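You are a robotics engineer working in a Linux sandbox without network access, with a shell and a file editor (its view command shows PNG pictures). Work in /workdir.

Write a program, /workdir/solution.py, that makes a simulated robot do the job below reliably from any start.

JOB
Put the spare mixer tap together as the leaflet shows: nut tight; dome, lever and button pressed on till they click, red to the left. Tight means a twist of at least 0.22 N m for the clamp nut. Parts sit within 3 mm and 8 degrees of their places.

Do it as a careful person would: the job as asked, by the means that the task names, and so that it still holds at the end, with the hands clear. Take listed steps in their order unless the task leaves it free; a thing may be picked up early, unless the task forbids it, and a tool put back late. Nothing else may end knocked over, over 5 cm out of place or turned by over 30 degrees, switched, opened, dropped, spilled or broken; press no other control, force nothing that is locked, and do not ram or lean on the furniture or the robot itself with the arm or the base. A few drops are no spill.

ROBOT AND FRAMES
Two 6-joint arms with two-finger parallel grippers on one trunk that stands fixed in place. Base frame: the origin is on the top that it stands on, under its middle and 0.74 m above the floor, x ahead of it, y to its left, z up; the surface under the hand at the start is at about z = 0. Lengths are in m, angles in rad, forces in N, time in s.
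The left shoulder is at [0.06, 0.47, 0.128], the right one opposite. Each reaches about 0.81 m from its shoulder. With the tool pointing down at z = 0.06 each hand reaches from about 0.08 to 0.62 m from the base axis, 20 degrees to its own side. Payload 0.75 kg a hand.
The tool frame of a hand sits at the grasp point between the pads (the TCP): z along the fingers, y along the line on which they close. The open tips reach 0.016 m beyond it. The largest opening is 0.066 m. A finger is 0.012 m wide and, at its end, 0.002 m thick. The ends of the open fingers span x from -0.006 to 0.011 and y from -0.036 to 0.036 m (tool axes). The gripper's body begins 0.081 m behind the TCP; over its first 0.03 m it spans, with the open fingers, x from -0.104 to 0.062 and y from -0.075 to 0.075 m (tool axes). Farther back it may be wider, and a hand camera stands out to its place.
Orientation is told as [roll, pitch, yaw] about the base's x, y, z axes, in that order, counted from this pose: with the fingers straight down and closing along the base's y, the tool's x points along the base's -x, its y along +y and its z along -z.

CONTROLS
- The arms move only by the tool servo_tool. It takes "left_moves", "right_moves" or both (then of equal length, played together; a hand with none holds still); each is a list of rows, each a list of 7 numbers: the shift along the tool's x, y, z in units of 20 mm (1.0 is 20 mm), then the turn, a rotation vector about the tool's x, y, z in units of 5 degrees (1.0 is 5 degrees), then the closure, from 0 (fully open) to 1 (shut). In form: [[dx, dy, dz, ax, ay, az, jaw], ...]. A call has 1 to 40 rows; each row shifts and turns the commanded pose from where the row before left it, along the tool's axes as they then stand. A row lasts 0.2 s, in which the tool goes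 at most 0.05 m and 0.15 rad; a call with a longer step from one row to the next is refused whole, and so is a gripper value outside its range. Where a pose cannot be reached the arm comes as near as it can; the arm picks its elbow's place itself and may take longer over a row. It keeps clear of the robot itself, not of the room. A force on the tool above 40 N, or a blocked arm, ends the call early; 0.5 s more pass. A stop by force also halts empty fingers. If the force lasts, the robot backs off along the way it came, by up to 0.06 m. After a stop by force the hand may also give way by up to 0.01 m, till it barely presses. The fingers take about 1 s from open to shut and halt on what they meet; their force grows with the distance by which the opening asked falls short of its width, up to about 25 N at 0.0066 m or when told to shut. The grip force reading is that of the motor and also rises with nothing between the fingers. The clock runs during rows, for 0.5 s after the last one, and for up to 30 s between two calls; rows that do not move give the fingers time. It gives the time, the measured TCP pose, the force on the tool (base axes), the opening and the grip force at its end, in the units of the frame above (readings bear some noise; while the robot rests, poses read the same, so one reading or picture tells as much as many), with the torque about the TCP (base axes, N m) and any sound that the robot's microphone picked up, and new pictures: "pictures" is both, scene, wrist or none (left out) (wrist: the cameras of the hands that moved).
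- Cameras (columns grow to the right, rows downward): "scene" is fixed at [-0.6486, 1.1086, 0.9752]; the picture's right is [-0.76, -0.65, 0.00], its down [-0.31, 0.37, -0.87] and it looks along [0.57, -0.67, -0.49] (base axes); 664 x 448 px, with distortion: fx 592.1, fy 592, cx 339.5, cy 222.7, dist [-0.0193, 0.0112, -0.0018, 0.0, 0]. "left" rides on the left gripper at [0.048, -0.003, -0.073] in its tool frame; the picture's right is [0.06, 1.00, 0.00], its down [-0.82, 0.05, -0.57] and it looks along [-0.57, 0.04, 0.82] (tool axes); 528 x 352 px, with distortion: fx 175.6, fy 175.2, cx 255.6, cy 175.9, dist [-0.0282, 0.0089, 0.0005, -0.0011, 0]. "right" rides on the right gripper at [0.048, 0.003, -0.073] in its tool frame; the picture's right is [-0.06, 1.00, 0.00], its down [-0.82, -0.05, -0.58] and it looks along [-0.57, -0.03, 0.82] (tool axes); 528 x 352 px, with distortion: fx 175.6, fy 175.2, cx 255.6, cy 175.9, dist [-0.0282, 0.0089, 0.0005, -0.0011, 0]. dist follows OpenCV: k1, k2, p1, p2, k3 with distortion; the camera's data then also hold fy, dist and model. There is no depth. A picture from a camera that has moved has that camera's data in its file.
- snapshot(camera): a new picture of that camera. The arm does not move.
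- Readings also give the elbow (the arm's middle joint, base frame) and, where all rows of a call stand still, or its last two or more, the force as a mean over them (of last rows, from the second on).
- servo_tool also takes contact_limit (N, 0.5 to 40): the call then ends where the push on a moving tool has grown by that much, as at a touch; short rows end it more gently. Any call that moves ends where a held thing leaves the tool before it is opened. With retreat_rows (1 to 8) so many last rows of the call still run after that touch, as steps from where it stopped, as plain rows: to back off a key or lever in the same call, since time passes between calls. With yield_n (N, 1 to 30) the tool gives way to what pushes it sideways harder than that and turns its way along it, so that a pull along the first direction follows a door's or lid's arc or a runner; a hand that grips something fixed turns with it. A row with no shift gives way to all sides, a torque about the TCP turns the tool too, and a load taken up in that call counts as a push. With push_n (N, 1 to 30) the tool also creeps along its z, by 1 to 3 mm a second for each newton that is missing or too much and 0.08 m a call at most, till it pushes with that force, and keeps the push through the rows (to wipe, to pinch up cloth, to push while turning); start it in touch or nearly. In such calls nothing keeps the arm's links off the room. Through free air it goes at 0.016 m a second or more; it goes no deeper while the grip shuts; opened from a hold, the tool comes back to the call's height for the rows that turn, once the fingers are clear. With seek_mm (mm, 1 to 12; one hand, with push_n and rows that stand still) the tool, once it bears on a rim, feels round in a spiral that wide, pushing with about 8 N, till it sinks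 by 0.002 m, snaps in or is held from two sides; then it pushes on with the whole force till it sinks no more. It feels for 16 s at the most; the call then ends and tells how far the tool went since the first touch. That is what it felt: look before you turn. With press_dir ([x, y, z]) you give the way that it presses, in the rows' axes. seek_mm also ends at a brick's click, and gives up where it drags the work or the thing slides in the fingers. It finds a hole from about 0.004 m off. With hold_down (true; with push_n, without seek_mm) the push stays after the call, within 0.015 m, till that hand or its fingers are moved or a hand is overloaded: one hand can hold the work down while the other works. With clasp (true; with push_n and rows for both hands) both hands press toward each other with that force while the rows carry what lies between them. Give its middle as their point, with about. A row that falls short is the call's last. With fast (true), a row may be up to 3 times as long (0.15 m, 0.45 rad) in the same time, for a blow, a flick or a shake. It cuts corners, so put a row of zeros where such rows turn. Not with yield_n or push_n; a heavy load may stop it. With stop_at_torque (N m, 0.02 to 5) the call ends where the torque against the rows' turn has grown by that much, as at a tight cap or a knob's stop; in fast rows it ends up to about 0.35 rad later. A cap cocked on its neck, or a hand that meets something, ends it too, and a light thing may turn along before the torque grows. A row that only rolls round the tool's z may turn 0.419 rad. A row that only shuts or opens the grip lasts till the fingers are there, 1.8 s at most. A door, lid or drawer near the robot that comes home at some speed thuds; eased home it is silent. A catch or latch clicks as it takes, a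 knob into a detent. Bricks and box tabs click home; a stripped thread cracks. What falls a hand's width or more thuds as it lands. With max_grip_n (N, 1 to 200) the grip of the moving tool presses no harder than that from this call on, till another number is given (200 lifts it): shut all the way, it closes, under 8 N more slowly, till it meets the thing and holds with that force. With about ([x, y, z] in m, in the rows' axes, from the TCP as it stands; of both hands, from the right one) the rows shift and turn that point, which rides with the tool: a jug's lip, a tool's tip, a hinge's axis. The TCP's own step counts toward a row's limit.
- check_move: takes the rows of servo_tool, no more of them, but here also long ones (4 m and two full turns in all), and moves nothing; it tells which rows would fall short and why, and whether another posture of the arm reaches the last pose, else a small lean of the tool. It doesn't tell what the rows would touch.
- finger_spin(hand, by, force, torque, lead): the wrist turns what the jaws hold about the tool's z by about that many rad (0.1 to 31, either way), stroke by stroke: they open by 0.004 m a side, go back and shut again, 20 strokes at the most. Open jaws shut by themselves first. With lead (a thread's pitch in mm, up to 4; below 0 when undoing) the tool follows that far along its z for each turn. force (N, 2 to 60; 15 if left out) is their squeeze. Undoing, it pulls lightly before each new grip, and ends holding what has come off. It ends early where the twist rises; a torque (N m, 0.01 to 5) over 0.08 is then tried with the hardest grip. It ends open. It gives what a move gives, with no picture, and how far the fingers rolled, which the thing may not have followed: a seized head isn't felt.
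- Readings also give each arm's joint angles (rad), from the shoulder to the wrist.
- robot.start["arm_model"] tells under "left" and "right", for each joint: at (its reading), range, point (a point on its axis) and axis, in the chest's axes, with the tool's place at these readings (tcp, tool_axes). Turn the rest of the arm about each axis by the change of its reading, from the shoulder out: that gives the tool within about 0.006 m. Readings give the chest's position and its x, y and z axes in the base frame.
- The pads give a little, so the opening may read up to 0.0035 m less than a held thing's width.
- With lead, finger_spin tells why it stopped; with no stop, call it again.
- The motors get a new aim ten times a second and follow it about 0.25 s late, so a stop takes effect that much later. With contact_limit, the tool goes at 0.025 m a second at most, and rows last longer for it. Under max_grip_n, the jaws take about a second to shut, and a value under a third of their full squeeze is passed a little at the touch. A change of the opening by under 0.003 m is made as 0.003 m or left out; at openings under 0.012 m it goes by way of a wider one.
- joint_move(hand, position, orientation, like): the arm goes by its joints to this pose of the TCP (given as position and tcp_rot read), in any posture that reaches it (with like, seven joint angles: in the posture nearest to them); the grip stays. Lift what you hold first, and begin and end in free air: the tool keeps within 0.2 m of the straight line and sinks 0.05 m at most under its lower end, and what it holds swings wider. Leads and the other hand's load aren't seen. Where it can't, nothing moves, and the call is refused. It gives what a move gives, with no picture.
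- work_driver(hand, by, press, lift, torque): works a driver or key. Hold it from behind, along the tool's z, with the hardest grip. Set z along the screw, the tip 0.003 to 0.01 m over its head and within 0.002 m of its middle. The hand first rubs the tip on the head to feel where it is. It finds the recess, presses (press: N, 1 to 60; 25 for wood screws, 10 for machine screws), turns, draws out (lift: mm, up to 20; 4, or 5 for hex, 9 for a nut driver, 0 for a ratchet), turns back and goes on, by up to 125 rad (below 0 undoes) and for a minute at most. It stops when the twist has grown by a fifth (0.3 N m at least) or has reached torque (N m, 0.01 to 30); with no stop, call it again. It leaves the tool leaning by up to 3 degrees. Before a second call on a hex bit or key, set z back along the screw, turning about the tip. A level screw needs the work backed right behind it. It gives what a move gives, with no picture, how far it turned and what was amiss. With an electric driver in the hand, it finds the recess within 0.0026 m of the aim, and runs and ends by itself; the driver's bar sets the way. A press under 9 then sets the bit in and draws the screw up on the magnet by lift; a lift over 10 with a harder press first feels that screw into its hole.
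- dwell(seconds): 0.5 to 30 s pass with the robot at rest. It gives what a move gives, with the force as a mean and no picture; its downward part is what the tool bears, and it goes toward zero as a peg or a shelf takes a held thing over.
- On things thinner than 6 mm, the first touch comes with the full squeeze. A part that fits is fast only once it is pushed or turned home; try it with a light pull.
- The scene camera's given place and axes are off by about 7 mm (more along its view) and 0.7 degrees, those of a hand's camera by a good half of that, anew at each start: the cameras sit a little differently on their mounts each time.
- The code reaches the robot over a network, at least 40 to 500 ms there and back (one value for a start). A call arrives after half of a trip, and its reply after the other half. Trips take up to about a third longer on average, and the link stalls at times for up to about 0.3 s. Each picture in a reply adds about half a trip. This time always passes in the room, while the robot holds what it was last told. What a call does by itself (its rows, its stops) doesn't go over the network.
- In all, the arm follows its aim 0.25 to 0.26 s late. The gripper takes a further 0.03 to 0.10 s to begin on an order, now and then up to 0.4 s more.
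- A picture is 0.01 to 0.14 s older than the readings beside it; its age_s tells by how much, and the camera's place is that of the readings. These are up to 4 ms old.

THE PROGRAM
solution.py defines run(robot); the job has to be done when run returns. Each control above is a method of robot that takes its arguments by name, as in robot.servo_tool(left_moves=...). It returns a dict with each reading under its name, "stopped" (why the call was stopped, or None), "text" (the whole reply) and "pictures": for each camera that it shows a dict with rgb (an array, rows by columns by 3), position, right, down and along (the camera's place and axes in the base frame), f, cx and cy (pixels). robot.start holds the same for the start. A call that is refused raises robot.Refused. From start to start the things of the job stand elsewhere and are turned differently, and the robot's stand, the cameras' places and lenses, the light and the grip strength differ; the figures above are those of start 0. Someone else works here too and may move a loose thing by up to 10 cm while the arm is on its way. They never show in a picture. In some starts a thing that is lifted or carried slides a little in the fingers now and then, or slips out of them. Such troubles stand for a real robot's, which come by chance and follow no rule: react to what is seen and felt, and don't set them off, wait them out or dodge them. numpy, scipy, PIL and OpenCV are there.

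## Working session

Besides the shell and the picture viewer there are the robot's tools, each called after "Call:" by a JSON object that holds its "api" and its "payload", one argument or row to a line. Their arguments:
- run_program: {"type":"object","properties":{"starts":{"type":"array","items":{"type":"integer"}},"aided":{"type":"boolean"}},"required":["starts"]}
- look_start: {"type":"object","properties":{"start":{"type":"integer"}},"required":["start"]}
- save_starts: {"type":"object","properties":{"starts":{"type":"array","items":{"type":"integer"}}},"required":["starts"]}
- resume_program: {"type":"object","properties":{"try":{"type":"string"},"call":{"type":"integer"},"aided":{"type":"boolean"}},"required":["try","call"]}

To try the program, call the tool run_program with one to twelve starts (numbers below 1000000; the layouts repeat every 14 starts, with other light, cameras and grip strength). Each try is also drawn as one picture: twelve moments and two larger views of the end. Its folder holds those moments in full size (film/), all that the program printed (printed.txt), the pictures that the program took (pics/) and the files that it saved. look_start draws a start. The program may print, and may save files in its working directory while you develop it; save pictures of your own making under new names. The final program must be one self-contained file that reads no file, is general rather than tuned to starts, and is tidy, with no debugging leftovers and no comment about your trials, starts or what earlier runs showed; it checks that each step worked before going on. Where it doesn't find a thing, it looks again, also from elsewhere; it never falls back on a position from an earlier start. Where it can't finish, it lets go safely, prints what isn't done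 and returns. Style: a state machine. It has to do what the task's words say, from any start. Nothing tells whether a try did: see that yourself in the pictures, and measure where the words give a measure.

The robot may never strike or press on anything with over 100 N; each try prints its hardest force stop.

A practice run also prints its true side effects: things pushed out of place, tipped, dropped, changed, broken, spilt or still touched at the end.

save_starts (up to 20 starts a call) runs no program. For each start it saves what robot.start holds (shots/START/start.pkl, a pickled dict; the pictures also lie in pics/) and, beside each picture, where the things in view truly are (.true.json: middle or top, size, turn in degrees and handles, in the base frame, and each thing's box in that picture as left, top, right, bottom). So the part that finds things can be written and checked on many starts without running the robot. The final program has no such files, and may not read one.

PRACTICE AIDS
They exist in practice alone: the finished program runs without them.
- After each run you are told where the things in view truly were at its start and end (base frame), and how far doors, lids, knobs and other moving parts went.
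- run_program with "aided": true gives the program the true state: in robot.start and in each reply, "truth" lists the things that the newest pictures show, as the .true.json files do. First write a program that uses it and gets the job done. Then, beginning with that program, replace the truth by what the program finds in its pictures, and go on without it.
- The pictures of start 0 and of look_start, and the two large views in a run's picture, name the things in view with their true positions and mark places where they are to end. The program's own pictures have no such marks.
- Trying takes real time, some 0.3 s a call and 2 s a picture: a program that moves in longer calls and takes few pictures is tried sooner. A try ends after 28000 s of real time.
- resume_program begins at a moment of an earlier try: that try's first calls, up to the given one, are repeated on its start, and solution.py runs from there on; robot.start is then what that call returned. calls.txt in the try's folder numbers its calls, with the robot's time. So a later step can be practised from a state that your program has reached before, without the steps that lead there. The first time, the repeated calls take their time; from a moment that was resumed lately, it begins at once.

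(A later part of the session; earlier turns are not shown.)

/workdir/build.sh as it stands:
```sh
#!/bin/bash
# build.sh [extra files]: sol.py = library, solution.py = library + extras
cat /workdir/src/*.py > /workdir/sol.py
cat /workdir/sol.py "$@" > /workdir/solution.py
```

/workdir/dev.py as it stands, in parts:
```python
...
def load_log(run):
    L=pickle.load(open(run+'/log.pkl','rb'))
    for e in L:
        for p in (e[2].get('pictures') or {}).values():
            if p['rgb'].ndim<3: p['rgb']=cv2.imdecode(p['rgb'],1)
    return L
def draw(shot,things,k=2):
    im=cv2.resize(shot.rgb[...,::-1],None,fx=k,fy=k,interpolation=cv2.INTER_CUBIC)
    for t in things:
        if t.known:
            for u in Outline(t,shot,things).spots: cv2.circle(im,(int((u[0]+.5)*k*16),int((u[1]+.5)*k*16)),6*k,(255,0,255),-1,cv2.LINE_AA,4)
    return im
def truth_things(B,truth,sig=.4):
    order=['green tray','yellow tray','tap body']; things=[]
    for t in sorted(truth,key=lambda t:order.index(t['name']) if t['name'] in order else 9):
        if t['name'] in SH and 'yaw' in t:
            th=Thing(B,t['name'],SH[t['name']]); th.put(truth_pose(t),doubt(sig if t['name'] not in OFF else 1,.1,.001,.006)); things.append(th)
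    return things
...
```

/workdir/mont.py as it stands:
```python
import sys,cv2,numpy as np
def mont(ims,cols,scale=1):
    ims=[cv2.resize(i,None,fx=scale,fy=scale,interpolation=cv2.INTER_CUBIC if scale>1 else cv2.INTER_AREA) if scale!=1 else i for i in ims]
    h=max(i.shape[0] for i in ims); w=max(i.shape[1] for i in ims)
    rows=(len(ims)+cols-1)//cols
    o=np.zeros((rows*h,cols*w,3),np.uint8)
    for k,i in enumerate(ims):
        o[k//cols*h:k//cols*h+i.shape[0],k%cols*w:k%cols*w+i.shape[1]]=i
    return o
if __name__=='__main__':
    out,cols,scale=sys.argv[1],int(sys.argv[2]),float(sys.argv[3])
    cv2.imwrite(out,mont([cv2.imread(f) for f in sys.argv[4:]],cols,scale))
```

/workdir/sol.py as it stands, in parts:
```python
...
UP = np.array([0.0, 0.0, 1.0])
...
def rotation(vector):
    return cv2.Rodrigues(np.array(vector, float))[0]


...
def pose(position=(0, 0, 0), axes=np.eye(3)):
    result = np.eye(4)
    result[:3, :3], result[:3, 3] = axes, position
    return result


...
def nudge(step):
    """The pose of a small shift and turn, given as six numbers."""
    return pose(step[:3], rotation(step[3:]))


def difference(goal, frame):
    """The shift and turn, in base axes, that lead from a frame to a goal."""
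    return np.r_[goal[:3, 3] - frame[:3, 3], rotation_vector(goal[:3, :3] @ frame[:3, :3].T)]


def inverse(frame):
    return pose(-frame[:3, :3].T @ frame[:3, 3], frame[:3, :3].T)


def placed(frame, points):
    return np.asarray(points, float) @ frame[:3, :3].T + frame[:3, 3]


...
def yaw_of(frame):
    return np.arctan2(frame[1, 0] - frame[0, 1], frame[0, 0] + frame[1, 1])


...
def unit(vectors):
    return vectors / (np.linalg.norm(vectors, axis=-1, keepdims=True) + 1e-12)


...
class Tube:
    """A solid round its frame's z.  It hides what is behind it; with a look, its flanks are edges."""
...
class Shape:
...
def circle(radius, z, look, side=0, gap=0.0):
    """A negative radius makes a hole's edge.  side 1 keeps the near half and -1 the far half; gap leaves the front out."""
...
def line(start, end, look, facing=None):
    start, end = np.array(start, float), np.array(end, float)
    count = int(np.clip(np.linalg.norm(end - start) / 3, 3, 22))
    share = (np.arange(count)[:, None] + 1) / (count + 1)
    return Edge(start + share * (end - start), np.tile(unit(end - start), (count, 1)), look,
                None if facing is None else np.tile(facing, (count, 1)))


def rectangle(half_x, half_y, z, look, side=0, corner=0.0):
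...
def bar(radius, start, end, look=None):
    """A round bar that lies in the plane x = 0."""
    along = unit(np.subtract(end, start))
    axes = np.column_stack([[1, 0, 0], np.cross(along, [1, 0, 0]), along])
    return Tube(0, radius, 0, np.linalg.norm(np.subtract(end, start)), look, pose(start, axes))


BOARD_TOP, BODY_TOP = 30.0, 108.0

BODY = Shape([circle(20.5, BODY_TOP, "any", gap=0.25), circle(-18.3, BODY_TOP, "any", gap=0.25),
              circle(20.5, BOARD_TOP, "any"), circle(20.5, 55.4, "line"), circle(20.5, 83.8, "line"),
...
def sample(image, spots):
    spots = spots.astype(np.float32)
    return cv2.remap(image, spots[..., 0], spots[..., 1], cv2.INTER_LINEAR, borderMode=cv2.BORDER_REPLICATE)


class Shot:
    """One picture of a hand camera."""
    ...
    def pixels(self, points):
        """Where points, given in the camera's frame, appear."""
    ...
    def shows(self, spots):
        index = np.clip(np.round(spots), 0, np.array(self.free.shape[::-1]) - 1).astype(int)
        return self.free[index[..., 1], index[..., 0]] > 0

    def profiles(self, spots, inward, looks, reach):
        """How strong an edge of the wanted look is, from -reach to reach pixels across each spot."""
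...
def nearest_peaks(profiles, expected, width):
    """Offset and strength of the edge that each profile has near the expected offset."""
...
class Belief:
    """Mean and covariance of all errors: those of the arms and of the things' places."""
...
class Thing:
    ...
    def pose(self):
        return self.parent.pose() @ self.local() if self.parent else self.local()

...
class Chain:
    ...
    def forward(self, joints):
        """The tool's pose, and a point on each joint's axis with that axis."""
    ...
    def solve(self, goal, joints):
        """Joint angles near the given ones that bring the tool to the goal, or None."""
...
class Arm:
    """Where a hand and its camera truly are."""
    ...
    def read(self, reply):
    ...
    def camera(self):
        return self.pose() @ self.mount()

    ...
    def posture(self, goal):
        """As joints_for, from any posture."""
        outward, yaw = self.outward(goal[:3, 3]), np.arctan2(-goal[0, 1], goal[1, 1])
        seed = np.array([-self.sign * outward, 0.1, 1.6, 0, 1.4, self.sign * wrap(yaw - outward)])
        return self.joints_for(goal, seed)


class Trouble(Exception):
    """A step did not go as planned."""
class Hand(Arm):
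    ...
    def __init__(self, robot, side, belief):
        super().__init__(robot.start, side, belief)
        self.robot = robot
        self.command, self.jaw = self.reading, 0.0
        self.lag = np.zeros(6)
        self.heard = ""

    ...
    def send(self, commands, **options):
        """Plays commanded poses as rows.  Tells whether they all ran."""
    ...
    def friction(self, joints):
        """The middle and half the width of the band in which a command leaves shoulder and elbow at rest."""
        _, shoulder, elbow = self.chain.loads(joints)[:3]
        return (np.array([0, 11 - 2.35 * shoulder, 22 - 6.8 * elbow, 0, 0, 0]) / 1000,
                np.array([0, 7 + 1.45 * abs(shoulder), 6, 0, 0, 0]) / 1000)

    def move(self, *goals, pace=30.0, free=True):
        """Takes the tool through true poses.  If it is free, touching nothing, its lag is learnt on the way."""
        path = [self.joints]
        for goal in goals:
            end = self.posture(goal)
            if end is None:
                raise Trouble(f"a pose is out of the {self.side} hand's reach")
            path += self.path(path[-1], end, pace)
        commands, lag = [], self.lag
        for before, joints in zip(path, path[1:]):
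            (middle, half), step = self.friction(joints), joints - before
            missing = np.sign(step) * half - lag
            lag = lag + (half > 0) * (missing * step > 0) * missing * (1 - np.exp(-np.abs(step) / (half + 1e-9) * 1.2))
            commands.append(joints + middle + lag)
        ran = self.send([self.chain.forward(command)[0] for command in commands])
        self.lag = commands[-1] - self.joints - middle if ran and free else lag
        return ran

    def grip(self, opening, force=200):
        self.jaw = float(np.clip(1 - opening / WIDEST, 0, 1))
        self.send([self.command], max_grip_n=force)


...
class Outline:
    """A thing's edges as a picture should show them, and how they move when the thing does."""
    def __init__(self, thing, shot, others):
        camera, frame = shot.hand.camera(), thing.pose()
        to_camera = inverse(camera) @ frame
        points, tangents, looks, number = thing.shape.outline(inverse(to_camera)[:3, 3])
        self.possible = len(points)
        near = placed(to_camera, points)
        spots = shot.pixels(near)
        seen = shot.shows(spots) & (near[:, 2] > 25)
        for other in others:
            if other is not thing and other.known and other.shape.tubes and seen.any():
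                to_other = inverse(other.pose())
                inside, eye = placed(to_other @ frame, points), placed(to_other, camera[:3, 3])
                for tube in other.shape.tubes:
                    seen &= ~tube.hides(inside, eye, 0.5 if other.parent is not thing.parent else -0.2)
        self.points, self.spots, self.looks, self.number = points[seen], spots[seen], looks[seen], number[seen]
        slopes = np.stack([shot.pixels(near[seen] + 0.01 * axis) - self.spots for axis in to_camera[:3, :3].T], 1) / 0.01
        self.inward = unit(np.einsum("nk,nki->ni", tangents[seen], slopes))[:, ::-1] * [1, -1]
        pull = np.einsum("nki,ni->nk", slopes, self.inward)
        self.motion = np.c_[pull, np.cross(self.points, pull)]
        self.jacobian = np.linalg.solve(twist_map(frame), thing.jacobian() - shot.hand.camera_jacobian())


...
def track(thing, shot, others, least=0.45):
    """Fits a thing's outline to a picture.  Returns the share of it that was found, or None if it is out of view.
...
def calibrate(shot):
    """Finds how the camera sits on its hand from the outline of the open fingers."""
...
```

Call:
{"api": "run_program", "payload": {
  "starts": [0],
  "aided": true
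}}

```text
start 0: the program ran to its end; ended at 65 s after 47 calls; force stops 1, the hardest at 40 N; side effects: none; picture: runs/012_start0/film.png
truly, at the start (base frame, m): tap body middle [0.352, -0.004, 0.054], turned -153.0 degrees; base seal middle [0.241, 0.176, 0.014], turned -89.0 degrees; chrome plinth middle [0.249, -0.229, 0.009], turned -91.0 degrees; bearing ring middle [0.329, 0.177, 0.015], turned -89.0 degrees; swivel spout middle [0.36, 0.266, 0.033], turned -89.0 degrees; bearing ring middle [0.417, 0.179, 0.015], turned -89.0 degrees; tap cartridge middle [0.422, -0.32, 0.036], turned -91.0 degrees; clamp nut middle [0.337, -0.23, 0.012], turned -91.0 degrees; chrome dome middle [0.425, -0.232, 0.015], turned -91.0 degrees; tap lever middle [0.288, -0.318, 0.018], turned -91.0 degrees; index button middle [0.2, 0.373, 0.006], turned -87.0 degrees; green tray middle [0.328, 0.221, 0.013], turned -89.0 degrees; yellow tray middle [0.336, -0.274, 0.006], turned -91.0 degrees; tap leaflet middle [0.607, 0.014, 0.133], turned -90.0 degrees
truly, at the end (base frame, m): tap body middle [0.352, -0.004, 0.054], turned -153.0 degrees; base seal middle [0.24, 0.175, 0.014], turned -89.0 degrees; chrome plinth middle [0.249, -0.229, 0.009], turned -91.0 degrees; bearing ring middle [0.328, 0.177, 0.015], turned -89.0 degrees; swivel spout middle [0.359, 0.265, 0.033], turned -89.0 degrees; bearing ring middle [0.416, 0.178, 0.015], turned -89.0 degrees; tap cartridge middle [0.422, -0.32, 0.036], turned -91.0 degrees; clamp nut middle [0.337, -0.23, 0.012], turned -91.0 degrees; chrome dome middle [0.425, -0.232, 0.015], turned -91.0 degrees; tap lever middle [0.288, -0.318, 0.018], turned -91.0 degrees; index button middle [0.2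, 0.373, 0.006], turned -87.0 degrees; green tray middle [0.327, 0.221, 0.013], turned -89.0 degrees; yellow tray middle [0.336, -0.274, 0.006], turned -91.0 degrees; tap leaflet middle [0.607, 0.014, 0.133], turned -90.0 degrees
53 -7.25  2.85  6.77  2.04 -6.97]
29 200.0 err rad,tan,z [-0.83 -0.15  5.7 ] [-0.11 -0.86 -0.37] lag [ -1.25  26.69 -17.8    2.17  12.9    0.55]
30 205.0 err rad,tan,z [-1.12  0.19  1.9 ] [-0.27 -0.46 -0.13] lag [10.87 -8.93  7.18 -7.57  9.93 14.83]
31 120.0 err rad,tan,z [-1.52 -0.1   1.  ] [-0.27  0.23  0.1 ] lag [ 17.3   12.05   9.7  -14.57  -1.72  21.25]
32 60.0 err rad,tan,z [ 0.26 -0.19  0.2 ] [-0.22  0.29  0.  ] lag [ 22.22   6.84  13.77 -22.24  -5.61  30.19]
33 40.0 err rad,tan,z [-1.05 -0.74 -2.1 ] [-0.11 -0.06 -0.24] lag [ 21.28   5.95   5.63 -27.29   5.13  36.79]
34 34.0 err rad,tan,z [-1.11 -1.31  3.5 ] [-0.11  0.06 -0.24] lag [ 14.8   28.26  11.85 -29.01 -22.49  35.45]
35 30.0 err rad,tan,z [-1.39 -1.26  6.9 ] [-0.11  0.06 -0.24] lag [  8.76  66.08  24.71 -30.97 -74.18  34.71]
   >> 36 servo_tool ["left hand out of reach, approached as far as the arm can: row 2 (row 2: the arm would meet the robot's body; short by 0.004 m and 0.0 rad)"]
36 30.0 err rad,tan,z [-1.61 -1.29  6.7 ] [-0.11  0.17 -0.24] lag [   2.38  102.72   37.81  -32.73 -126.91   33.48]
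37 200.0 err rad,tan,z [21.3   3.89 28.  ] [ 0.64 -7.73  1.14] lag [  4.95   6.41  49.46 -14.72 -52.92  16.02]
38 205.0 err rad,tan,z [10.15 -5.42 23.8 ] [ 0.86 -3.66  0.65] lag [-15.01  21.41  51.85  13.15 -51.08 -16.78]
39 210.0 err rad,tan,z [ 2.56 -1.81  3.3 ] [-0.16 -0.74 -0.44] lag [-16.66  20.67  60.96   8.13 -46.46 -10.54]
40 175.0 err rad,tan,z [-3.84 -0.57 -2.7 ] [-0.11  0.97 -0.24] lag [-16.52  22.34  53.06   4.6  -57.32  -5.55]
41 165.0 err rad,tan,z [-0.51  0.33  5.4 ] [-0.11 -0.23  0.1 ] lag [-15.28  29.01  60.09   2.83 -67.02  -5.89]
42 160.0 err rad,tan,z [0.07 1.24 0.9 ] [ 0.   -0.46  0.14] lag [-12.92  34.18  53.35   2.87 -57.45  -5.98]
43 158.0 err rad,tan,z [ 0.48  0.93 -0.2 ] [ 0.11 -0.06  0.06] lag [-11.82  33.02  38.13   4.89 -56.16  -6.33]
44 156.0 err rad,tan,z [0.75 0.58 1.5 ] [0.11 0.06 0.06] lag [-11.49  30.26  47.17   7.21 -63.76  -7.53]
45 154.0 err rad,tan,z [2.8  0.69 2.9 ] [ 0.11 -0.69  0.07] lag [-10.94  25.3   55.38   9.47 -59.17  -8.54]
46 150.0 err rad,tan,z [-0.4  -0.87 -0.7 ] [-0.11  0.06 -0.13] lag [-11.73  25.65  52.7    6.86 -57.84  -6.51]
   >> 47 servo_tool ['stopped in row 4 (left hand): the force on the tool passed its limit at 40 N (the readings are from after the stop) (hand on the other arm); the commanded pose is now the measured one']
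47 200.0 err rad,tan,z [  4.99  -3.67 -15.7 ] [ 0.28  0.68 -1.37] lag [-11.73  -3.29  -6.     6.86 -57.84  -6.51]
```

```bash
cd /workdir; grep -v '>>' runs/012_start0/printed.txt | head -26
```

```text
1 205.0 err rad,tan,z [-0.65  0.86  1.  ] [0.11 0.34 0.46] lag [ -0.07  15.99   2.47   4.65 -12.13  -8.19]
2 210.0 err rad,tan,z [ 2.18 -0.25 -1.2 ] [ 0.21 -0.34 -0.19] lag [-1.57  9.83 -3.94  7.64 -3.13 -6.01]
3 175.0 err rad,tan,z [ 1.51 -0.78  0.  ] [ 0.    0.06 -0.27] lag [-2.53 -5.95 16.87  6.25 -8.35 -1.92]
4 165.0 err rad,tan,z [ 0.06 -0.43 -4.5 ] [-0.16  0.34 -0.1 ] lag [ -2.09 -15.66  12.51   2.52  -4.17   0.75]
5 160.0 err rad,tan,z [-0.94  0.41  0.4 ] [-0.16  0.29 -0.04] lag [ -0.03 -14.07  14.6   -1.46 -11.5    4.12]
6 158.0 err rad,tan,z [0.72 1.05 3.2 ] [ 0.   -0.34  0.01] lag [  2.12  -9.61  19.91  -2.18 -13.32   6.19]
7 156.0 err rad,tan,z [ 0.31  1.52 -0.6 ] [ 0.11 -0.34 -0.06] lag [ 4.72 -1.6  12.25 -1.63 -2.31 10.01]
8 154.0 err rad,tan,z [ 0.13 -0.35  0.4 ] [-0.11 -0.23  0.49] lag [ 3.49  4.81  2.25  0.2   2.72 -0.64]
9 150.0 err rad,tan,z [ 0.04 -0.88  4.3 ] [ 0.27 -0.23 -0.  ] lag [-0.18 12.41 11.57  6.53 -4.14 -5.29]
10 140.0 err rad,tan,z [ 0.87 -0.67  3.  ] [ 0.   -0.34  0.01] lag [-1.61 17.58 16.47  7.21 -5.4  -7.2 ]
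11 200.0 err rad,tan,z [ 3.05 -0.54 -5.2 ] [-0.   -0.11 -0.21] lag [ -2.2  -14.78  -7.17   6.07   8.15  -3.88]
12 205.0 err rad,tan,z [-0.28 -0.06  1.1 ] [-0.16 -0.06 -0.15] lag [  0.14 -16.05   7.61   1.15   5.54   2.11]
13 120.0 err rad,tan,z [-1.89  0.04  0.4 ] [-0.05  0.23  0.  ] lag [ 0.92 17.31  5.29 -0.44 -0.83  3.59]
14 60.0 err rad,tan,z [-0.36 -0.    0.7 ] [-0.05  0.23 -0.05] lag [ 1.77 18.38  8.83 -3.2  -8.74  7.29]
15 40.0 err rad,tan,z [-0.81  0.38 -2.7 ] [-0.05  0.23 -0.05] lag [ 3.98 12.27  5.55 -7.42 -3.36 13.68]
16 34.0 err rad,tan,z [0.73 1.29 1.2 ] [-0.11 -0.06  0.38] lag [ 8.21 14.25  9.19 -9.45 -7.14 12.53]
17 30.0 err rad,tan,z [2.37 0.33 5.3 ] [ 0.27 -0.63  0.18] lag [  5.45  25.5   15.7    5.27 -13.96  -4.6 ]
18 30.0 err rad,tan,z [ 2.96 -0.06  5.  ] [ 0.21 -1.32  0.1 ] lag [  2.25  38.31  14.91  17.84  -3.02 -19.33]
19 200.0 err rad,tan,z [ 1.23 -4.87 -0.4 ] [-0.6  -0.68 -1.  ] lag [ -3.94 -10.39 -12.61   2.16  12.88  -4.62]
20 205.0 err rad,tan,z [-2.11  1.7   2.4 ] [ 0.11  0.17 -0.06] lag [ -1.18  25.79 -14.54   2.65   5.63  -0.48]
21 205.0 err rad,tan,z [ 0.02  1.08 -0.4 ] [ 0.11  0.23 -0.  ] lag [ 0.24 21.56 -7.6   3.94 -1.07  1.32]
22 175.0 err rad,tan,z [ 0.28  0.05 -6.2 ] [-0.11  0.74  0.03] lag [  0.95 -20.69   8.72   2.04  -4.87   1.33]
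23 165.0 err rad,tan,z [-0.22 -0.16 -0.7 ] [-0.11  0.11  0.03] lag [  1.25 -21.35   7.98   0.28  -5.46   0.99]
24 160.0 err rad,tan,z [ 1.08 -0.16  3.2 ] [ 0.11 -0.34  0.06] lag [  0.12 -21.25  17.09   2.92  -8.68  -1.21]
25 158.0 err rad,tan,z [-0.33 -0.28 -0.2 ] [ 0.11  0.06 -0.  ] lag [ -1.1  -20.31  15.51   5.23  -8.77  -2.48]
26 156.0 err rad,tan,z [-0.08 -0.09 -0.4 ] [ 0.11 -0.06  0.05] lag [ -2.09 -17.36  11.9    7.83  -5.36  -4.58]
```

```bash
cd /workdir; cat > t2.py <<'EOF'
import pickle,numpy as np,cv2,sys
from sol import *
from scipy.optimize import least_squares
np.set_printoptions(precision=2,suppress=True,linewidth=220)
for run in sys.argv[1:]:
  L=pickle.load(open(run+'/log.pkl','rb'))
  for side in ('left','right'):
    A=Arm(L[0][2],side,Belief()); cmd=T0=A.reading; D=[]; print(side,L[0][2][side+'_tcp_rot'],difference(A.chain.tool,T0)*[1,1,1,1e3,1e3,1e3])
    for n,k,r,_ in L[1:]:
        rows=k.get(side+'_moves'); q0=A.joints; A.read(r)
        if not rows: continue
        cs=[cmd]
        for row in rows: cmd=cmd@nudge(np.r_[np.array(row[:3])*20,np.radians(row[3:6])*5]); cs.append(cmd)
        if 'now the measured' in r['text']: break
        if len(rows)<4: continue
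        qc=A.chain.solve(cmd,A.joints); qp=A.chain.solve(cs[-3],qc)
        J=np.array([(A.chain.solve(T0@nudge(e*[1,1,1,.001,.001,.001])@inverse(T0)@cmd,qc)-qc)*1e3 for e in np.eye(6)]).T
        D.append(((qc-A.joints)*1e3,np.sign(qc-qp),(np.abs(qc-qp)>.008)*(np.abs(A.joints-q0)>.03),A.loads,J))
    def f(x):
        out=[]
        for lag,s,m,l,J in D:
            c=np.array([0,x[6]+x[7]*l[1],x[8]+x[9]*l[2],0,x[10]*l[4],0]); h=np.array([x[11],x[12]+x[13]*abs(l[1]),x[14],x[15],x[16],x[17]])
            out.append(np.where(m,lag+J@x[:6]-c-s*h,(lag+J@x[:6]-c)*[.5,0,0,.5,.3,.5]))
        return np.array(out)
    x=least_squares(lambda x:f(x).ravel(),np.zeros(18)).x; print(x[:6],x[6:],f(x).std(0))
EOF
python3 t2.py runs/008_start0
```

```text
left [0.009, 0.004, 0.0] [ 0.   -0.2   0.1   0.4  -0.1   0.22]
[  0.89   2.26 -10.31  17.26 -16.46   1.11] [-8.91 -2.54  9.64 -3.55 -7.84  3.6   8.59  1.57  8.96  4.47  5.19  4.9 ] [2.43 1.47 3.19 2.62 3.06 3.68]
right [-0.01, 0.007, 0.0] [-0.1  -0.4  -0.1  -0.1  -0.3   0.42]
[  0.59  -1.11  -9.01 -17.   -13.33   0.05] [-8.13 -2.17 26.04 -8.81 -5.77  3.72  6.79  1.85  8.65  3.4   4.56  5.37] [1.53 1.48 2.04 2.17 2.85 3.09]
```

```bash
cd /workdir; python3 - <<'EOF'
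s=open('src/e_move.py').read()
a=s.index('    def move('); b=s.index('    def grip(')
s=s[:a]+'''    def aim(self, goal):
        joints = self.posture(goal)
        if joints is None:
            raise Trouble(f"a pose is out of the {self.side} hand's reach")
        return joints

    def move(self, *goals, pace=30.0):
        """Takes the tool through true poses to within a few mm, and leaves its joints slack."""
        path = [self.joints]
        for goal in goals:
            path += self.path(path[-1], self.aim(goal), pace)
        commands, lead = [], np.zeros(6)
        for before, joints in zip(path, path[1:]):
            (middle, half), step = self.friction(joints), joints - before
            lead = lead + (np.sign(step) * half - lead) * (1 - np.exp(-np.abs(step) / 0.006))
            commands.append(joints + middle + lead)
        return self.send([self.chain.forward(q)[0] for q in commands + [commands[-1], path[-1] + middle]])

    def shift(self, offset, turn=(0, 0, 0), about=None, pace=4.0, **options):
        """Moves the command on by a true offset and a turn about a point, keeping its lead over the tool."""
        frame = self.pose()
        about = frame[:3, 3] if about is None else about
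        goal = pose(about + offset, rotation(turn)) @ pose(-about) @ frame
        step = difference(self.chain.forward(self.aim(goal))[0], self.chain.forward(self.joints)[0])
        count = int(max(np.linalg.norm(step[:3]), 100 * np.linalg.norm(step[3:])) / pace) + 1
        return self.send([pose(self.command[:3, 3] + share * step[:3], rotation(share * step[3:]) @ self.command[:3, :3])
                          for share in np.arange(1, count + 1) / count], **options)

    def lead(self):
        """How far the command lies below the place at which it would leave the tool slack."""
        slack = self.chain.forward(self.joints + self.friction(self.joints)[0])[0]
        return slack[2, 3] - self.command[2, 3]

'''+s[b:]
s=s.replace('''        self.lag = np.zeros(6)
''','').replace("1.45 * abs(shoulder), 6,","1.6 * abs(shoulder), 7,").replace("[0, 7 + 1.6","[0, 7.5 + 1.6")
open('src/e_move.py','w').write(s)
EOF
cat > t3.py <<'EOF'
# r-z evidence maps for the round parts
import sys
from sol import *
exec(open('dev.py').read())
from mont import mont
L=load_log(sys.argv[1]); st=L[0][2]; B=Belief(); arms={s:Arm(st,s,B) for s in ('left','right')}; things=truth_things(B,st['truth'])
for s in arms: calibrate(Shot(arms[s],st['pictures'][s]))
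views=[]
for rep in range(2):
  views=[]
  for i,(n,k,r,note) in enumerate(L):
    for s in arms: arms[s].read(r)
    for s,p in (r.get('pictures') or {}).items():
        shot=Shot(arms[s],p); c0=arms[s].camera()
        for t in things:
            d=np.linalg.norm(t.pose()[:3,3]-c0[:3,3]); big=t.name.split()[-1] in('tray','body')
            if big or (d<260 and t.name.split()[-1] in sys.argv[2:]): track(t,shot,things)
        shot.free; views.append((i,shot,arms[s].camera()))
        if rep: cv2.imwrite(f'v/t_{i}.png',draw(shot,things,3))
pickle.dump(([(i,s.rgb,s.focal,s.middle,s.distortion,s.free,c) for i,s,c in views],{t.name:t.pose() for t in things}),open('v/views.pkl','wb'))
for t in things: print(t.name,t.pose()[:3,3],np.degrees(yaw_of(t.pose())).round(1))
EOF
cat > t4.py <<'EOF'
import sys
from sol import *
exec(open('dev.py').read())
from mont import mont
V,P=pickle.load(open('v/views.pkl','rb')); shots=[]
for i,rgb,f,m,d,free,c in V:
    s=Shot(None,dict(rgb=rgb,f=f[0]/.994,fy=f[1]/.994,cx=m[0],cy=m[1],dist=d)); s.free=free; s.cam=c; s.gx=cv2.Sobel(s.image,-1,1,0)/8; s.gy=cv2.Sobel(s.image,-1,0,1)/8; shots.append(s)
def evid(name,r0,r1,z0,z1,T=None):
    T=P[name] if T is None else T; r=np.arange(r0,r1,.2); z=np.arange(z0,z1,.2); a=np.arange(48)*2*np.pi/48+.05
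    u=np.c_[np.cos(a),np.sin(a),0*a]; X=(r[None,:,None,None]*u+z[:,None,None,None]*UP).reshape(-1,48,3); tan=np.cross(UP,u); S=0; N=1e-9
    for s in shots:
        M=inverse(s.cam)@T
        if np.linalg.norm(M[:3,3]+M[:3,2]*z1)>215: continue
        Xc=placed(M,X); uv=s.pixels(Xc); t=unit(s.pixels(Xc+.01*tan@M[:3,:3].T)-uv); ok=s.shows(uv)
        g=np.linalg.norm(sample(s.gx,uv)*t[...,1:]-sample(s.gy,uv)*t[...,:1],axis=-1); S=S+(g/(g+20)*ok).sum(1); N=N+ok.sum(1)
    E=(S/N).reshape(len(z),len(r)); mx=(E==cv2.dilate(E,np.ones((9,7))))&(E>np.median(E)*1.25)
    print(name,[(round(r[j],1),round(z[i],1),round(E[i,j],2)) for i,j in sorted(zip(*np.nonzero(mx)),key=lambda p:-E[p])[:8]].__repr__().replace('np.float64','').replace('np.float32',''))
    im=cv2.applyColorMap(((E-E.min())/(E.max()-E.min())*255).astype(np.uint8),cv2.COLORMAP_INFERNO)[::-1]; im=cv2.resize(im,None,fx=2,fy=2)
    for v in range(int(r0)//5*5,int(r1),5): cv2.putText(im,str(v),(int((v-r0)*10)-3,12),0,.35,(255,255,255))
    for v in range(int(z0)//5*5,int(z1),5): cv2.putText(im,'-'+str(v),(0,int((z1-v)*10)+3),0,.35,(255,255,255))
    cv2.putText(im,name,(40,26),0,.45,(255,255,0)); return im
ims=[evid('base seal',15,32,-6,10),evid('bearing ring',15,32,-6,10),evid('chrome plinth',15,32,-4,15),evid('swivel spout',15,32,25,50),evid('index button',4,16,-3,14),evid('tap body',14,25,95,113),evid('clamp nut',8,32,-3,20),evid('chrome dome',8,32,-3,26),evid('tap cartridge',3,22,30,67),evid('tap lever',3,26,-3,32)]
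cv2.imwrite('v/a.png',mont(ims,5))
EOF
./build.sh; python3 t3.py runs/008_start0 button; python3 t4.py
```

```text
green tray [327.36 222.01  -0.18] -88.9
yellow tray [ 336.09 -275.56   -0.4 ] -90.9
tap body [352.07  -3.51   0.54] -153.1
base seal [241. 176.  12.] -89.0
chrome plinth [ 249. -229.    4.] -91.0
bearing ring [329. 177.  12.] -89.0
swivel spout [422.49 267.09   4.  ] -89.0
bearing ring [417. 179.  12.] -89.0
tap cartridge [ 423.5  -320.03    4.  ] -91.0
clamp nut [ 337. -230.    4.] -91.0
chrome dome [ 425. -232.    4.] -91.0
tap lever [ 320.5  -318.57    4.  ] -91.0
index button [200.39 373.12   0.04] -87.1
base seal [((19.4), (4.2), (0.66)), ((27.8), (3.8), (0.56))]
bearing ring [((21.8), (3.2), (0.7)), ((26.6), (3.0), (0.66))]
chrome plinth [((27.8), (11.4), (0.51)), ((21.4), (11.6), (0.48))]
swivel spout [((21.2), (39.4), (0.48)), ((26.4), (39.2), (0.44)), ((22.0), (43.0), (0.39)), ((24.8), (35.2), (0.39))]
index button [((9.8), (11.0), (0.65)), ((12.2), (9.8), (0.61))]
tap body [((18.2), (108.0), (0.59)), ((21.0), (107.4), (0.5))]
clamp nut [((12.4), (15.8), (0.58)), ((24.2), (16.2), (0.46)), ((27.6), (0.6), (0.38))]
chrome dome [((12.6), (23.6), (0.54)), ((11.0), (18.0), (0.51)), ((12.8), (15.4), (0.51)), ((28.0), (15.6), (0.49))]
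tap cartridge [((4.8), (65.4), (0.48)), ((12.2), (50.8), (0.46)), ((17.4), (38.0), (0.42)), ((11.2), (37.6), (0.37)), ((12.2), (39.4), (0.37)), ((16.0), (46.2), (0.37))]
tap lever [((7.0), (27.8), (0.66)), ((21.2), (19.2), (0.47)), ((18.2), (24.0), (0.46)), ((3.4), (19.8), (0.33))]
```

View /workdir/v/a.png

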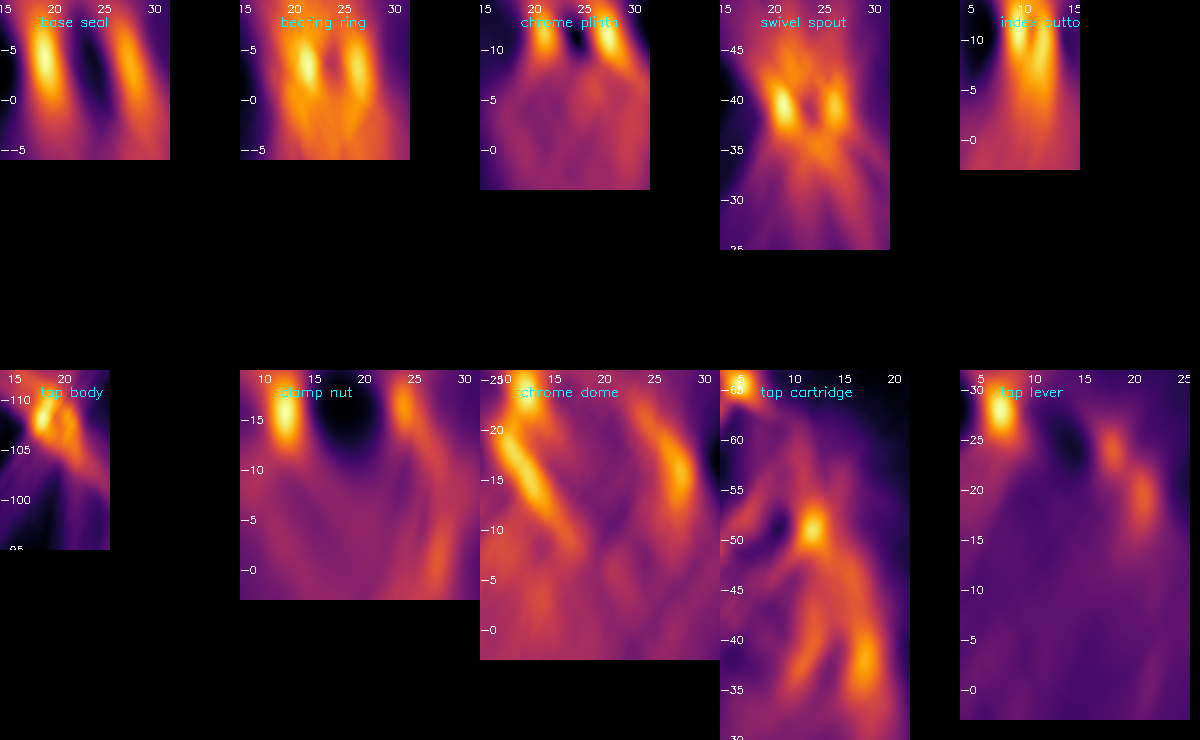

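```bash
cd /workdir; python3 - <<'EOF'
s=open('src/f_track.py').read()
s=s.replace('''        slopes = np.stack([shot.pixels(near[seen]''','''        self.tangents = tangents[seen]
        slopes = np.stack([shot.pixels(near[seen]''').replace('np.einsum("nk,nki->ni", tangents[seen], slopes))[:, ::-1] * [1, -1]\n        pull = np.einsum("nki,ni->nk", slopes, self','np.einsum("nk,nki->ni", self.tangents, slopes))[:, ::-1] * [1, -1]\n        pull = np.einsum("nki,ni->nk", slopes, self')
open('src/f_track.py','w').write(s)
s=open('src/b_shapes.py').read()
a=s.index('BODY = Shape')
s=s[:a]+'''BODY = Shape([circle(21, BODY_TOP, "any", -1, gap=0.25), circle(-18.3, BODY_TOP, "any", gap=0.25),
              circle(21, BOARD_TOP, "any"), circle(21, 55.4, "line"), circle(21, 83.8, "line"),
              line([3.5, -20.7, 88], [3.5, -20.7, BODY_TOP], "any"),
              line([-3.5, -20.7, 88], [-3.5, -20.7, BODY_TOP], "any"),
              *rectangle(90, 70, BOARD_TOP, "any")],
             [Tube(18.3, 21, BOARD_TOP, BODY_TOP, "any")])
TRAY = Shape(rectangle(100, 140, 11, "hue", -1, 15) + rectangle(96, 136, 0, "hue", 1, 15))
SEAL = Shape([circle(27.5, 4, "dark", -1), circle(27.5, 0, "dark", 1), circle(-21.2, 4, "dark", 1)], [Tube(21.2, 27.5, 0, 4)])
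PLINTH = Shape([circle(27.5, 10, "any"), circle(-21.5, 10, "any")], [Tube(21.5, 27.5, 0, 10)])
RING = Shape([circle(26.3, 5, "light"), circle(-21.5, 5, "light")], [Tube(21.5, 26.3, 0, 5)])
SPOUT = Shape([circle(26.5, 40, "any"), circle(-21.5, 40, "any"), circle(26.5, 0, "any", 1)],
              [Tube(21.5, 26.5, 0, 40, "any"), bar(8.5, (0, -28, 28), (0, -128, 44), "any"),
               Tube(0, 11, 22, 56, frame=pose((0, -140, 0)))])
CARTRIDGE = Shape([circle(17.5, 37, "blue"), circle(17.5, 0, "blue", 1), circle(12, 50, "light"),
                   circle(-12, 37, "blue", 1), *rectangle(4.5, 4.5, 64, "light")],
                  [Tube(0, 17.5, 0, 37, "blue"), Tube(0, 12, 37, 50), Tube(0, 4.5, 50, 64)])
NUT = Shape([circle(24, 16, "any", -1), circle(-12.5, 16, "any"), circle(27, 0, "any", 1)],
            [Tube(12.5, 24, 0, 16), Tube(12.5, 27, 0, 3)])
DOME = Shape([circle(-12.7, 22, "any"), circle(28, 14, "any")], [Tube(12.7, 28, 0, 14), Tube(12.7, 18, 14, 21)])
LEVER = Shape([circle(7, 28, "light"), circle(21.5, 19, "any", gap=0.5), circle(18, 23, "any"),
               line([7, -85, 24], [7, -25, 16], "any"), line([-7, -25, 16], [-7, -85, 24], "any")],
              [Tube(0, 21.5, 0, 19), Tube(0, 18, 19, 23), Tube(0, 7, 23, 28)])
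BUTTON = Shape([circle(10, 11, "dark"), circle(12, 10, "light", -1), line([0, 9, 11], [0, -9, 11], "blue")],
               [Tube(0, 12, 0, 10)])


'''
open('src/b_shapes.py','w').write(s)
EOF
cat > ba2.py <<'EOF'
# bundle adjustment of edge offsets over runs with things at rest
import sys
from sol import *
exec(open('dev.py').read())
import scipy.sparse as sp
runs=[]
for run in sys.argv[1:]:
    L=load_log(run); st=L[0][2]; B=Belief(); arms={s:Arm(st,s,B) for s in ('left','right')}; things=truth_things(B,st['truth'],.3)
    for s in arms: calibrate(Shot(arms[s],st['pictures'][s]))
    m0,P0=B.mean.copy(),B.cov.copy(); views=[]
    for rep in range(2):
      views=[]
      for i,(n,k,r,note) in enumerate(L):
        for s in arms: arms[s].read(r)
        for s,p in (r.get('pictures') or {}).items():
            if s=='scene' or (run.endswith('004_start0') and (7<=i<60 or 109<=i<162)): continue
            a=arms[s]; shot=Shot(a,p); c0=a.camera()
            for t in things:
                if t.name.split()[-1] in('tray','body','button','ring','nut'): track(t,shot,things)
            views.append([a,shot,(a.joints,a.loads,a.opening),B.mean[a.wander].copy(),i]); shot.free
    runs.append((B,things,m0,P0,views,run))
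names={id(v):k for k,v in list(globals().items()) if isinstance(v,Shape)}
E={}; X=np.zeros(400); FS=0
def cols(shape,o):
    """edge parameter columns: (index, px per mm) twice"""
    idx=np.zeros(len(o.number),int); D=np.zeros((len(idx),2)); ne=len(shape.edges); fl=[t for t in shape.tubes if t.look]
    for e in np.unique(o.number):
        m=o.number==e; t=o.tangents[m]; key=(names[id(shape)],int(e))
        if e>=ne:
            tube=fl[min((e-ne)//2,len(fl)-1)]; key=(key[0],'flank%d'%((e-ne)//2)); loc=placed(inverse(tube.frame),o.points[m])*[1,1,0]; n1=unit(loc)@tube.frame[:3,:3].T; n2=0*n1
        elif abs(t[0,2])>.9: n1=0*t+[1,0,0]; n2=0*t+[0,1,0]
        else: n1=unit(np.cross(t,UP)); n2=np.cross(n1,t)
        if key[0]=='TRAY': key=('TRAY','far' if e<4 else 'near')
        idx[m]=E.setdefault(key,2*len(E)); D[m]=np.c_[(o.motion[m,:3]*n1).sum(1),(o.motion[m,:3]*n2).sum(1)]
    return idx,D
for width in (2.5,2,1.5,1.2,1,1,1):
    nv=sum(len(r[4]) for r in runs); N=401+160*len(runs)+6*nv; H=np.zeros((N,N)); b=np.zeros(N); v0=401+160*len(runs); stat={}
    for ri,(B,things,m0,P0,views,run) in enumerate(runs):
        o0=401+160*ri; P=P0.copy()
        for a in {v[0] for v in views}: P[a.wander]=0; P[:,a.wander]=0
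        W=np.linalg.inv(P+np.eye(160)*1e-12); 
        for v in views:
            a,shot,(a.joints,a.loads,a.opening),B.mean[a.wander],i=v; c=a.camera()
            for t in things:
                d=np.linalg.norm(t.pose()[:3,3]-c[:3,3])
                if d>(400 if t.name.split()[-1] in('tray','body') else 230): continue
                o=Outline(t,shot,things)
                if len(o.spots)<8: continue
                idx,D=cols(t.shape,o); fcol=((o.spots-shot.middle)*o.inward).sum(1); pred=D[:,0]*X[idx]+D[:,1]*X[idx+1]+fcol*FS
                off,g=nearest_peaks(shot.profiles(o.spots,o.inward,o.looks,8),pred,width); r=off-pred; w=g**2/(g**2+25)/(1+(r/(.55*width))**2)**2/.45**2
                for e in np.unique(o.number):
                    m=o.number==e; w[m]/=1+w[m].sum()*.15**2; stat.setdefault(idx[m][0],[]).append(np.c_[r[m],g[m]])
                A=o.motion@o.jacobian; Aw=A[:,a.wander].copy(); A[:,a.wander]=0; n=len(r); G=np.zeros((n,401)); G[np.arange(n),idx]=D[:,0]; G[np.arange(n),idx+1]=D[:,1]; G[:,400]=fcol
                J=np.c_[G,A,Aw]; I=np.r_[0:401,o0:o0+160,v0:v0+6]; nz=np.abs(J).sum(0)>0; J=J[:,nz]; I=I[nz]; H[np.ix_(I,I)]+=J.T@(J*w[:,None]); b[I]+=J.T@(w*r)
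            pw=1/(Arm.WANDER*.8)**2; H[v0:v0+6,v0:v0+6]+=np.diag(pw); b[v0:v0+6]-=pw*v[3]; v0+=6; B.mean[a.wander]=0
        for a in {v[0] for v in views}: m0[a.wander]=0
        H[o0:o0+160,o0:o0+160]+=W; b[o0:o0+160]-=W@(B.mean-m0)
    H[:400,:400]+=np.eye(400)/3**2; b[:400]-=X/3**2; H[400,400]+=1/.01**2
    sc=1/np.sqrt(np.diag(H)); C=np.linalg.inv(H*sc*sc[:,None])*sc*sc[:,None]; d=C@b; X+=d[:400]; FS+=d[400]; v0=401+160*len(runs)
    for ri,(B,things,m0,P0,views,run) in enumerate(runs):
        B.mean+=d[401+160*ri:561+160*ri]
        for v in views: v[3]=v[3]+d[v0:v0+6]; v0+=6
print('focal',FS,np.sqrt(C[400,400]))
for k,i in sorted(E.items(),key=lambda kv:(kv[0][0],str(kv[0][1]))):
    s=np.vstack(stat.get(i,[np.zeros((1,2))])); print(k,len(s),'out,up',X[i:i+2],'+-',np.sqrt(np.diag(C)[i:i+2]),'hit %.2f'%np.mean((np.abs(s[:,0])<.8)&(s[:,1]>3)),'med %.2f g %.0f'%(np.median(np.abs(s[:,0])),np.median(s[:,1])))
for B,things,m0,P0,views,run in runs:
    print(run,'wander',np.std([v[3] for v in views],0)*[1,1,1,1e3,1e3,1e3]); print({t.name:B.mean[t.slot][[0,1,2]].round(1).tolist() for t in things})
    for a in {v[0] for v in views}: print(a.side,*[B.mean[s]*1e3 for s in (a.offset,a.sag)],B.mean[a.stand]*[1,1,1,1e3,1e3,1e3],B.mean[a.mounting]-m0[a.mounting])
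B,things,m0,P0,views,run=runs[0]; out=[]
for v in views:
    a,s,(a.joints,a.loads,a.opening),B.mean[a.wander],i=v; out.append((i,s.rgb,s.focal*(1+FS),s.middle,s.distortion,s.free,a.camera())); cv2.imwrite(f'v/t_{i}.png',draw(s,things,3))
pickle.dump((out,{t.name:t.pose() for t in things}),open('v/views.pkl','wb'))
EOF
./build.sh; time python3 ba2.py runs/008_start0 runs/004_start0
```

```text
focal 0.0009259308364089143 0.0005312173992308644
('BODY', 0) 571 out,up [-0.06 -1.  ] +- [0.06 0.21] hit 0.68 med 0.52 g 41
('BODY', 1) 922 out,up [0.26 0.62] +- [0.04 0.2 ] hit 0.65 med 0.48 g 40
('BODY', 10) 557 out,up [-0.36  0.67] +- [0.07 0.2 ] hit 0.91 med 0.18 g 32
('BODY', 2) 731 out,up [-0.3   2.37] +- [0.05 0.21] hit 0.94 med 0.15 g 27
('BODY', 3) 649 out,up [-0.48  1.05] +- [0.06 0.21] hit 0.74 med 0.16 g 24
('BODY', 4) 589 out,up [-0.58  0.7 ] +- [0.06 0.21] hit 0.76 med 0.16 g 29
('BODY', 5) 114 out,up [-0.06 -0.04] +- [0.07 0.09] hit 0.87 med 0.24 g 28
('BODY', 6) 108 out,up [-0.07 -0.28] +- [0.08 0.1 ] hit 0.90 med 0.15 g 30
('BODY', 7) 546 out,up [-0.35  0.96] +- [0.08 0.22] hit 0.90 med 0.21 g 26
('BODY', 8) 641 out,up [-0.47  1.43] +- [0.07 0.21] hit 0.93 med 0.18 g 30
('BODY', 9) 683 out,up [-0.57  1.05] +- [0.08 0.21] hit 0.90 med 0.20 g 21
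('BODY', 'flank0') 1554 out,up [-0.31  0.  ] +- [0.02 3.  ] hit 0.88 med 0.26 g 29
('BUTTON', 0) 140 out,up [-0.27  0.38] +- [0.07 0.45] hit 0.97 med 0.14 g 41
('BUTTON', 1) 83 out,up [0.07 1.08] +- [0.13 0.57] hit 0.95 med 0.09 g 33
('BUTTON', 2) 42 out,up [-0.06  0.54] +- [0.1  0.54] hit 1.00 med 0.06 g 34
('CARTRIDGE', 0) 477 out,up [-0.07  0.68] +- [0.03 0.23] hit 0.90 med 0.20 g 29
('CARTRIDGE', 1) 266 out,up [-0.39  2.43] +- [0.07 0.27] hit 0.92 med 0.16 g 31
('CARTRIDGE', 2) 386 out,up [0.07 0.41] +- [0.03 0.22] hit 0.87 med 0.23 g 33
('CARTRIDGE', 3) 195 out,up [0.11 0.85] +- [0.07 0.25] hit 0.96 med 0.16 g 21
('CARTRIDGE', 4) 66 out,up [-0.37  1.24] +- [0.07 0.23] hit 0.94 med 0.18 g 42
('CARTRIDGE', 5) 64 out,up [-0.27  1.35] +- [0.08 0.23] hit 0.97 med 0.15 g 39
('CARTRIDGE', 6) 63 out,up [0.2  1.11] +- [0.07 0.23] hit 0.86 med 0.16 g 27
('CARTRIDGE', 7) 65 out,up [-0.12  0.81] +- [0.09 0.24] hit 0.89 med 0.19 g 35
('CARTRIDGE', 'flank0') 490 out,up [-0.35  0.  ] +- [0.03 3.  ] hit 0.83 med 0.24 g 30
('DOME', 0) 400 out,up [0.17 1.5 ] +- [0.04 0.23] hit 0.79 med 0.32 g 33
('DOME', 1) 846 out,up [0.22 0.9 ] +- [0.04 0.23] hit 0.72 med 0.41 g 26
('LEVER', 0) 442 out,up [ 0.08 -0.21] +- [0.03 0.22] hit 0.85 med 0.20 g 63
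('LEVER', 1) 617 out,up [-0.12  0.15] +- [0.04 0.22] hit 0.66 med 0.54 g 22
('LEVER', 2) 634 out,up [0.04 0.74] +- [0.03 0.22] hit 0.86 med 0.27 g 25
('LEVER', 3) 318 out,up [0.07 0.46] +- [0.12 0.26] hit 0.32 med 1.20 g 23
('LEVER', 4) 354 out,up [0.95 0.88] +- [0.11 0.25] hit 0.46 med 0.89 g 31
('NUT', 0) 586 out,up [0.16 0.5 ] +- [0.07 0.24] hit 0.79 med 0.28 g 23
('NUT', 1) 533 out,up [0.09 0.18] +- [0.03 0.22] hit 0.86 med 0.27 g 43
('NUT', 2) 460 out,up [0.28 1.21] +- [0.06 0.26] hit 0.80 med 0.33 g 36
('PLINTH', 0) 683 out,up [0.19 1.  ] +- [0.04 0.23] hit 0.89 med 0.28 g 31
('PLINTH', 1) 556 out,up [0.03 1.3 ] +- [0.04 0.23] hit 0.93 med 0.21 g 24
('RING', 0) 1197 out,up [ 0.09 -0.31] +- [0.03 0.16] hit 0.98 med 0.14 g 55
('RING', 1) 986 out,up [ 0.34 -0.01] +- [0.03 0.16] hit 1.00 med 0.09 g 76
('SEAL', 0) 227 out,up [ 0.27 -0.54] +- [0.11 0.36] hit 1.00 med 0.08 g 39
('SEAL', 1) 81 out,up [0.34 0.83] +- [0.13 0.59] hit 0.93 med 0.08 g 22
('SEAL', 2) 78 out,up [ 1.74 -0.58] +- [0.12 0.49] hit 1.00 med 0.17 g 41
('SPOUT', 0) 597 out,up [-0.14 -0.37] +- [0.05 0.15] hit 0.76 med 0.37 g 29
('SPOUT', 1) 481 out,up [ 0.42 -0.04] +- [0.04 0.15] hit 0.98 med 0.16 g 42
('SPOUT', 2) 211 out,up [-0.09 -0.6 ] +- [0.11 0.34] hit 0.44 med 0.86 g 7
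('SPOUT', 'flank0') 357 out,up [-0.31  0.  ] +- [0.05 3.  ] hit 0.52 med 0.69 g 14
('SPOUT', 'flank1') 392 out,up [0.12 0.  ] +- [0.04 3.  ] hit 0.41 med 0.96 g 16
('TRAY', 'far') 3482 out,up [-0.85  0.34] +- [0.08 0.17] hit 0.88 med 0.21 g 14
('TRAY', 'near') 710 out,up [0.87 1.95] +- [0.1  0.26] hit 0.71 med 0.43 g 13
runs/008_start0 wander [0.31 0.29 0.27 1.72 2.1  1.49]
{'green tray': [-0.0, -0.1, 0.2], 'yellow tray': [1.0, 0.1, -0.2], 'tap body': [-0.5, 0.1, -0.0], 'base seal': [0.0, 0.1, -0.0], 'chrome plinth': [-0.3, -0.5, -0.0], 'bearing ring': [0.1, -0.7, -0.0], 'swivel spout': [0.6, -0.7, -0.0], 'tap cartridge': [-0.3, 0.4, 0.1], 'clamp nut': [0.1, -0.1, -0.0], 'chrome dome': [-0.5, 0.3, -0.0], 'tap lever': [-0.4, -0.0, 0.0], 'index button': [0.2, 0.5, -0.0]}
right [-16.4   -4.24 -11.28  49.8   21.82   7.04] [ 0.   -0.39  2.3  12.99 -0.61 -0.01] [ 3.18 -1.51  3.24 -4.27  8.06 -0.66] [ 0.2   0.21 -0.37  0.   -0.    0.  ]
left [ -0.19 -14.17  11.16  -2.6   35.69  -3.54] [ 0.    0.63 -1.82  2.86  3.35  0.  ] [ 7.88 -1.17 -2.01 -3.32  5.44  0.01] [ 0.07  0.32 -0.12  0.   -0.    0.  ]
runs/004_start0 wander [0.29 0.4  0.33 1.41 1.43 1.67]
{'green tray': [-0.0, -0.2, 0.1], 'yellow tray': [0.5, -0.5, -0.1], 'tap body': [-0.1, 0.2, 0.0], 'base seal': [0.0, 0.2, 0.0], 'chrome plinth': [-0.1, 0.2, 0.0], 'bearing ring': [-0.0, -0.6, -0.0], 'swivel spout': [0.3, -0.6, -0.0], 'tap cartridge': [-0.3, 0.5, -0.1], 'clamp nut': [0.1, 0.2, 0.0], 'chrome dome': [-0.5, 0.1, 0.0], 'tap lever': [-0.5, 0.5, -0.0], 'index button': [0.3, 0.6, 0.0]}
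left [ 0.79  3.67 -6.33 -2.19 27.86 -2.54] [ 0.   -0.48  3.26  3.32 -1.01 -0.  ] [ 7.07  0.12  0.22 -7.81  0.3  -0.03] [-0.12  0.31 -0.2   0.    0.    0.  ]
right [-15.71   7.54 -12.81  50.39  22.63   7.79] [ 0.   -0.73  1.57  5.45  3.5  -0.  ] [ 2.45 -2.68  3.21  0.99  3.81 -0.63] [ 0.17  0.06 -0.13  0.   -0.    0.  ]
real	0m26.975s
user	0m45.170s
sys	0m0.694s
```

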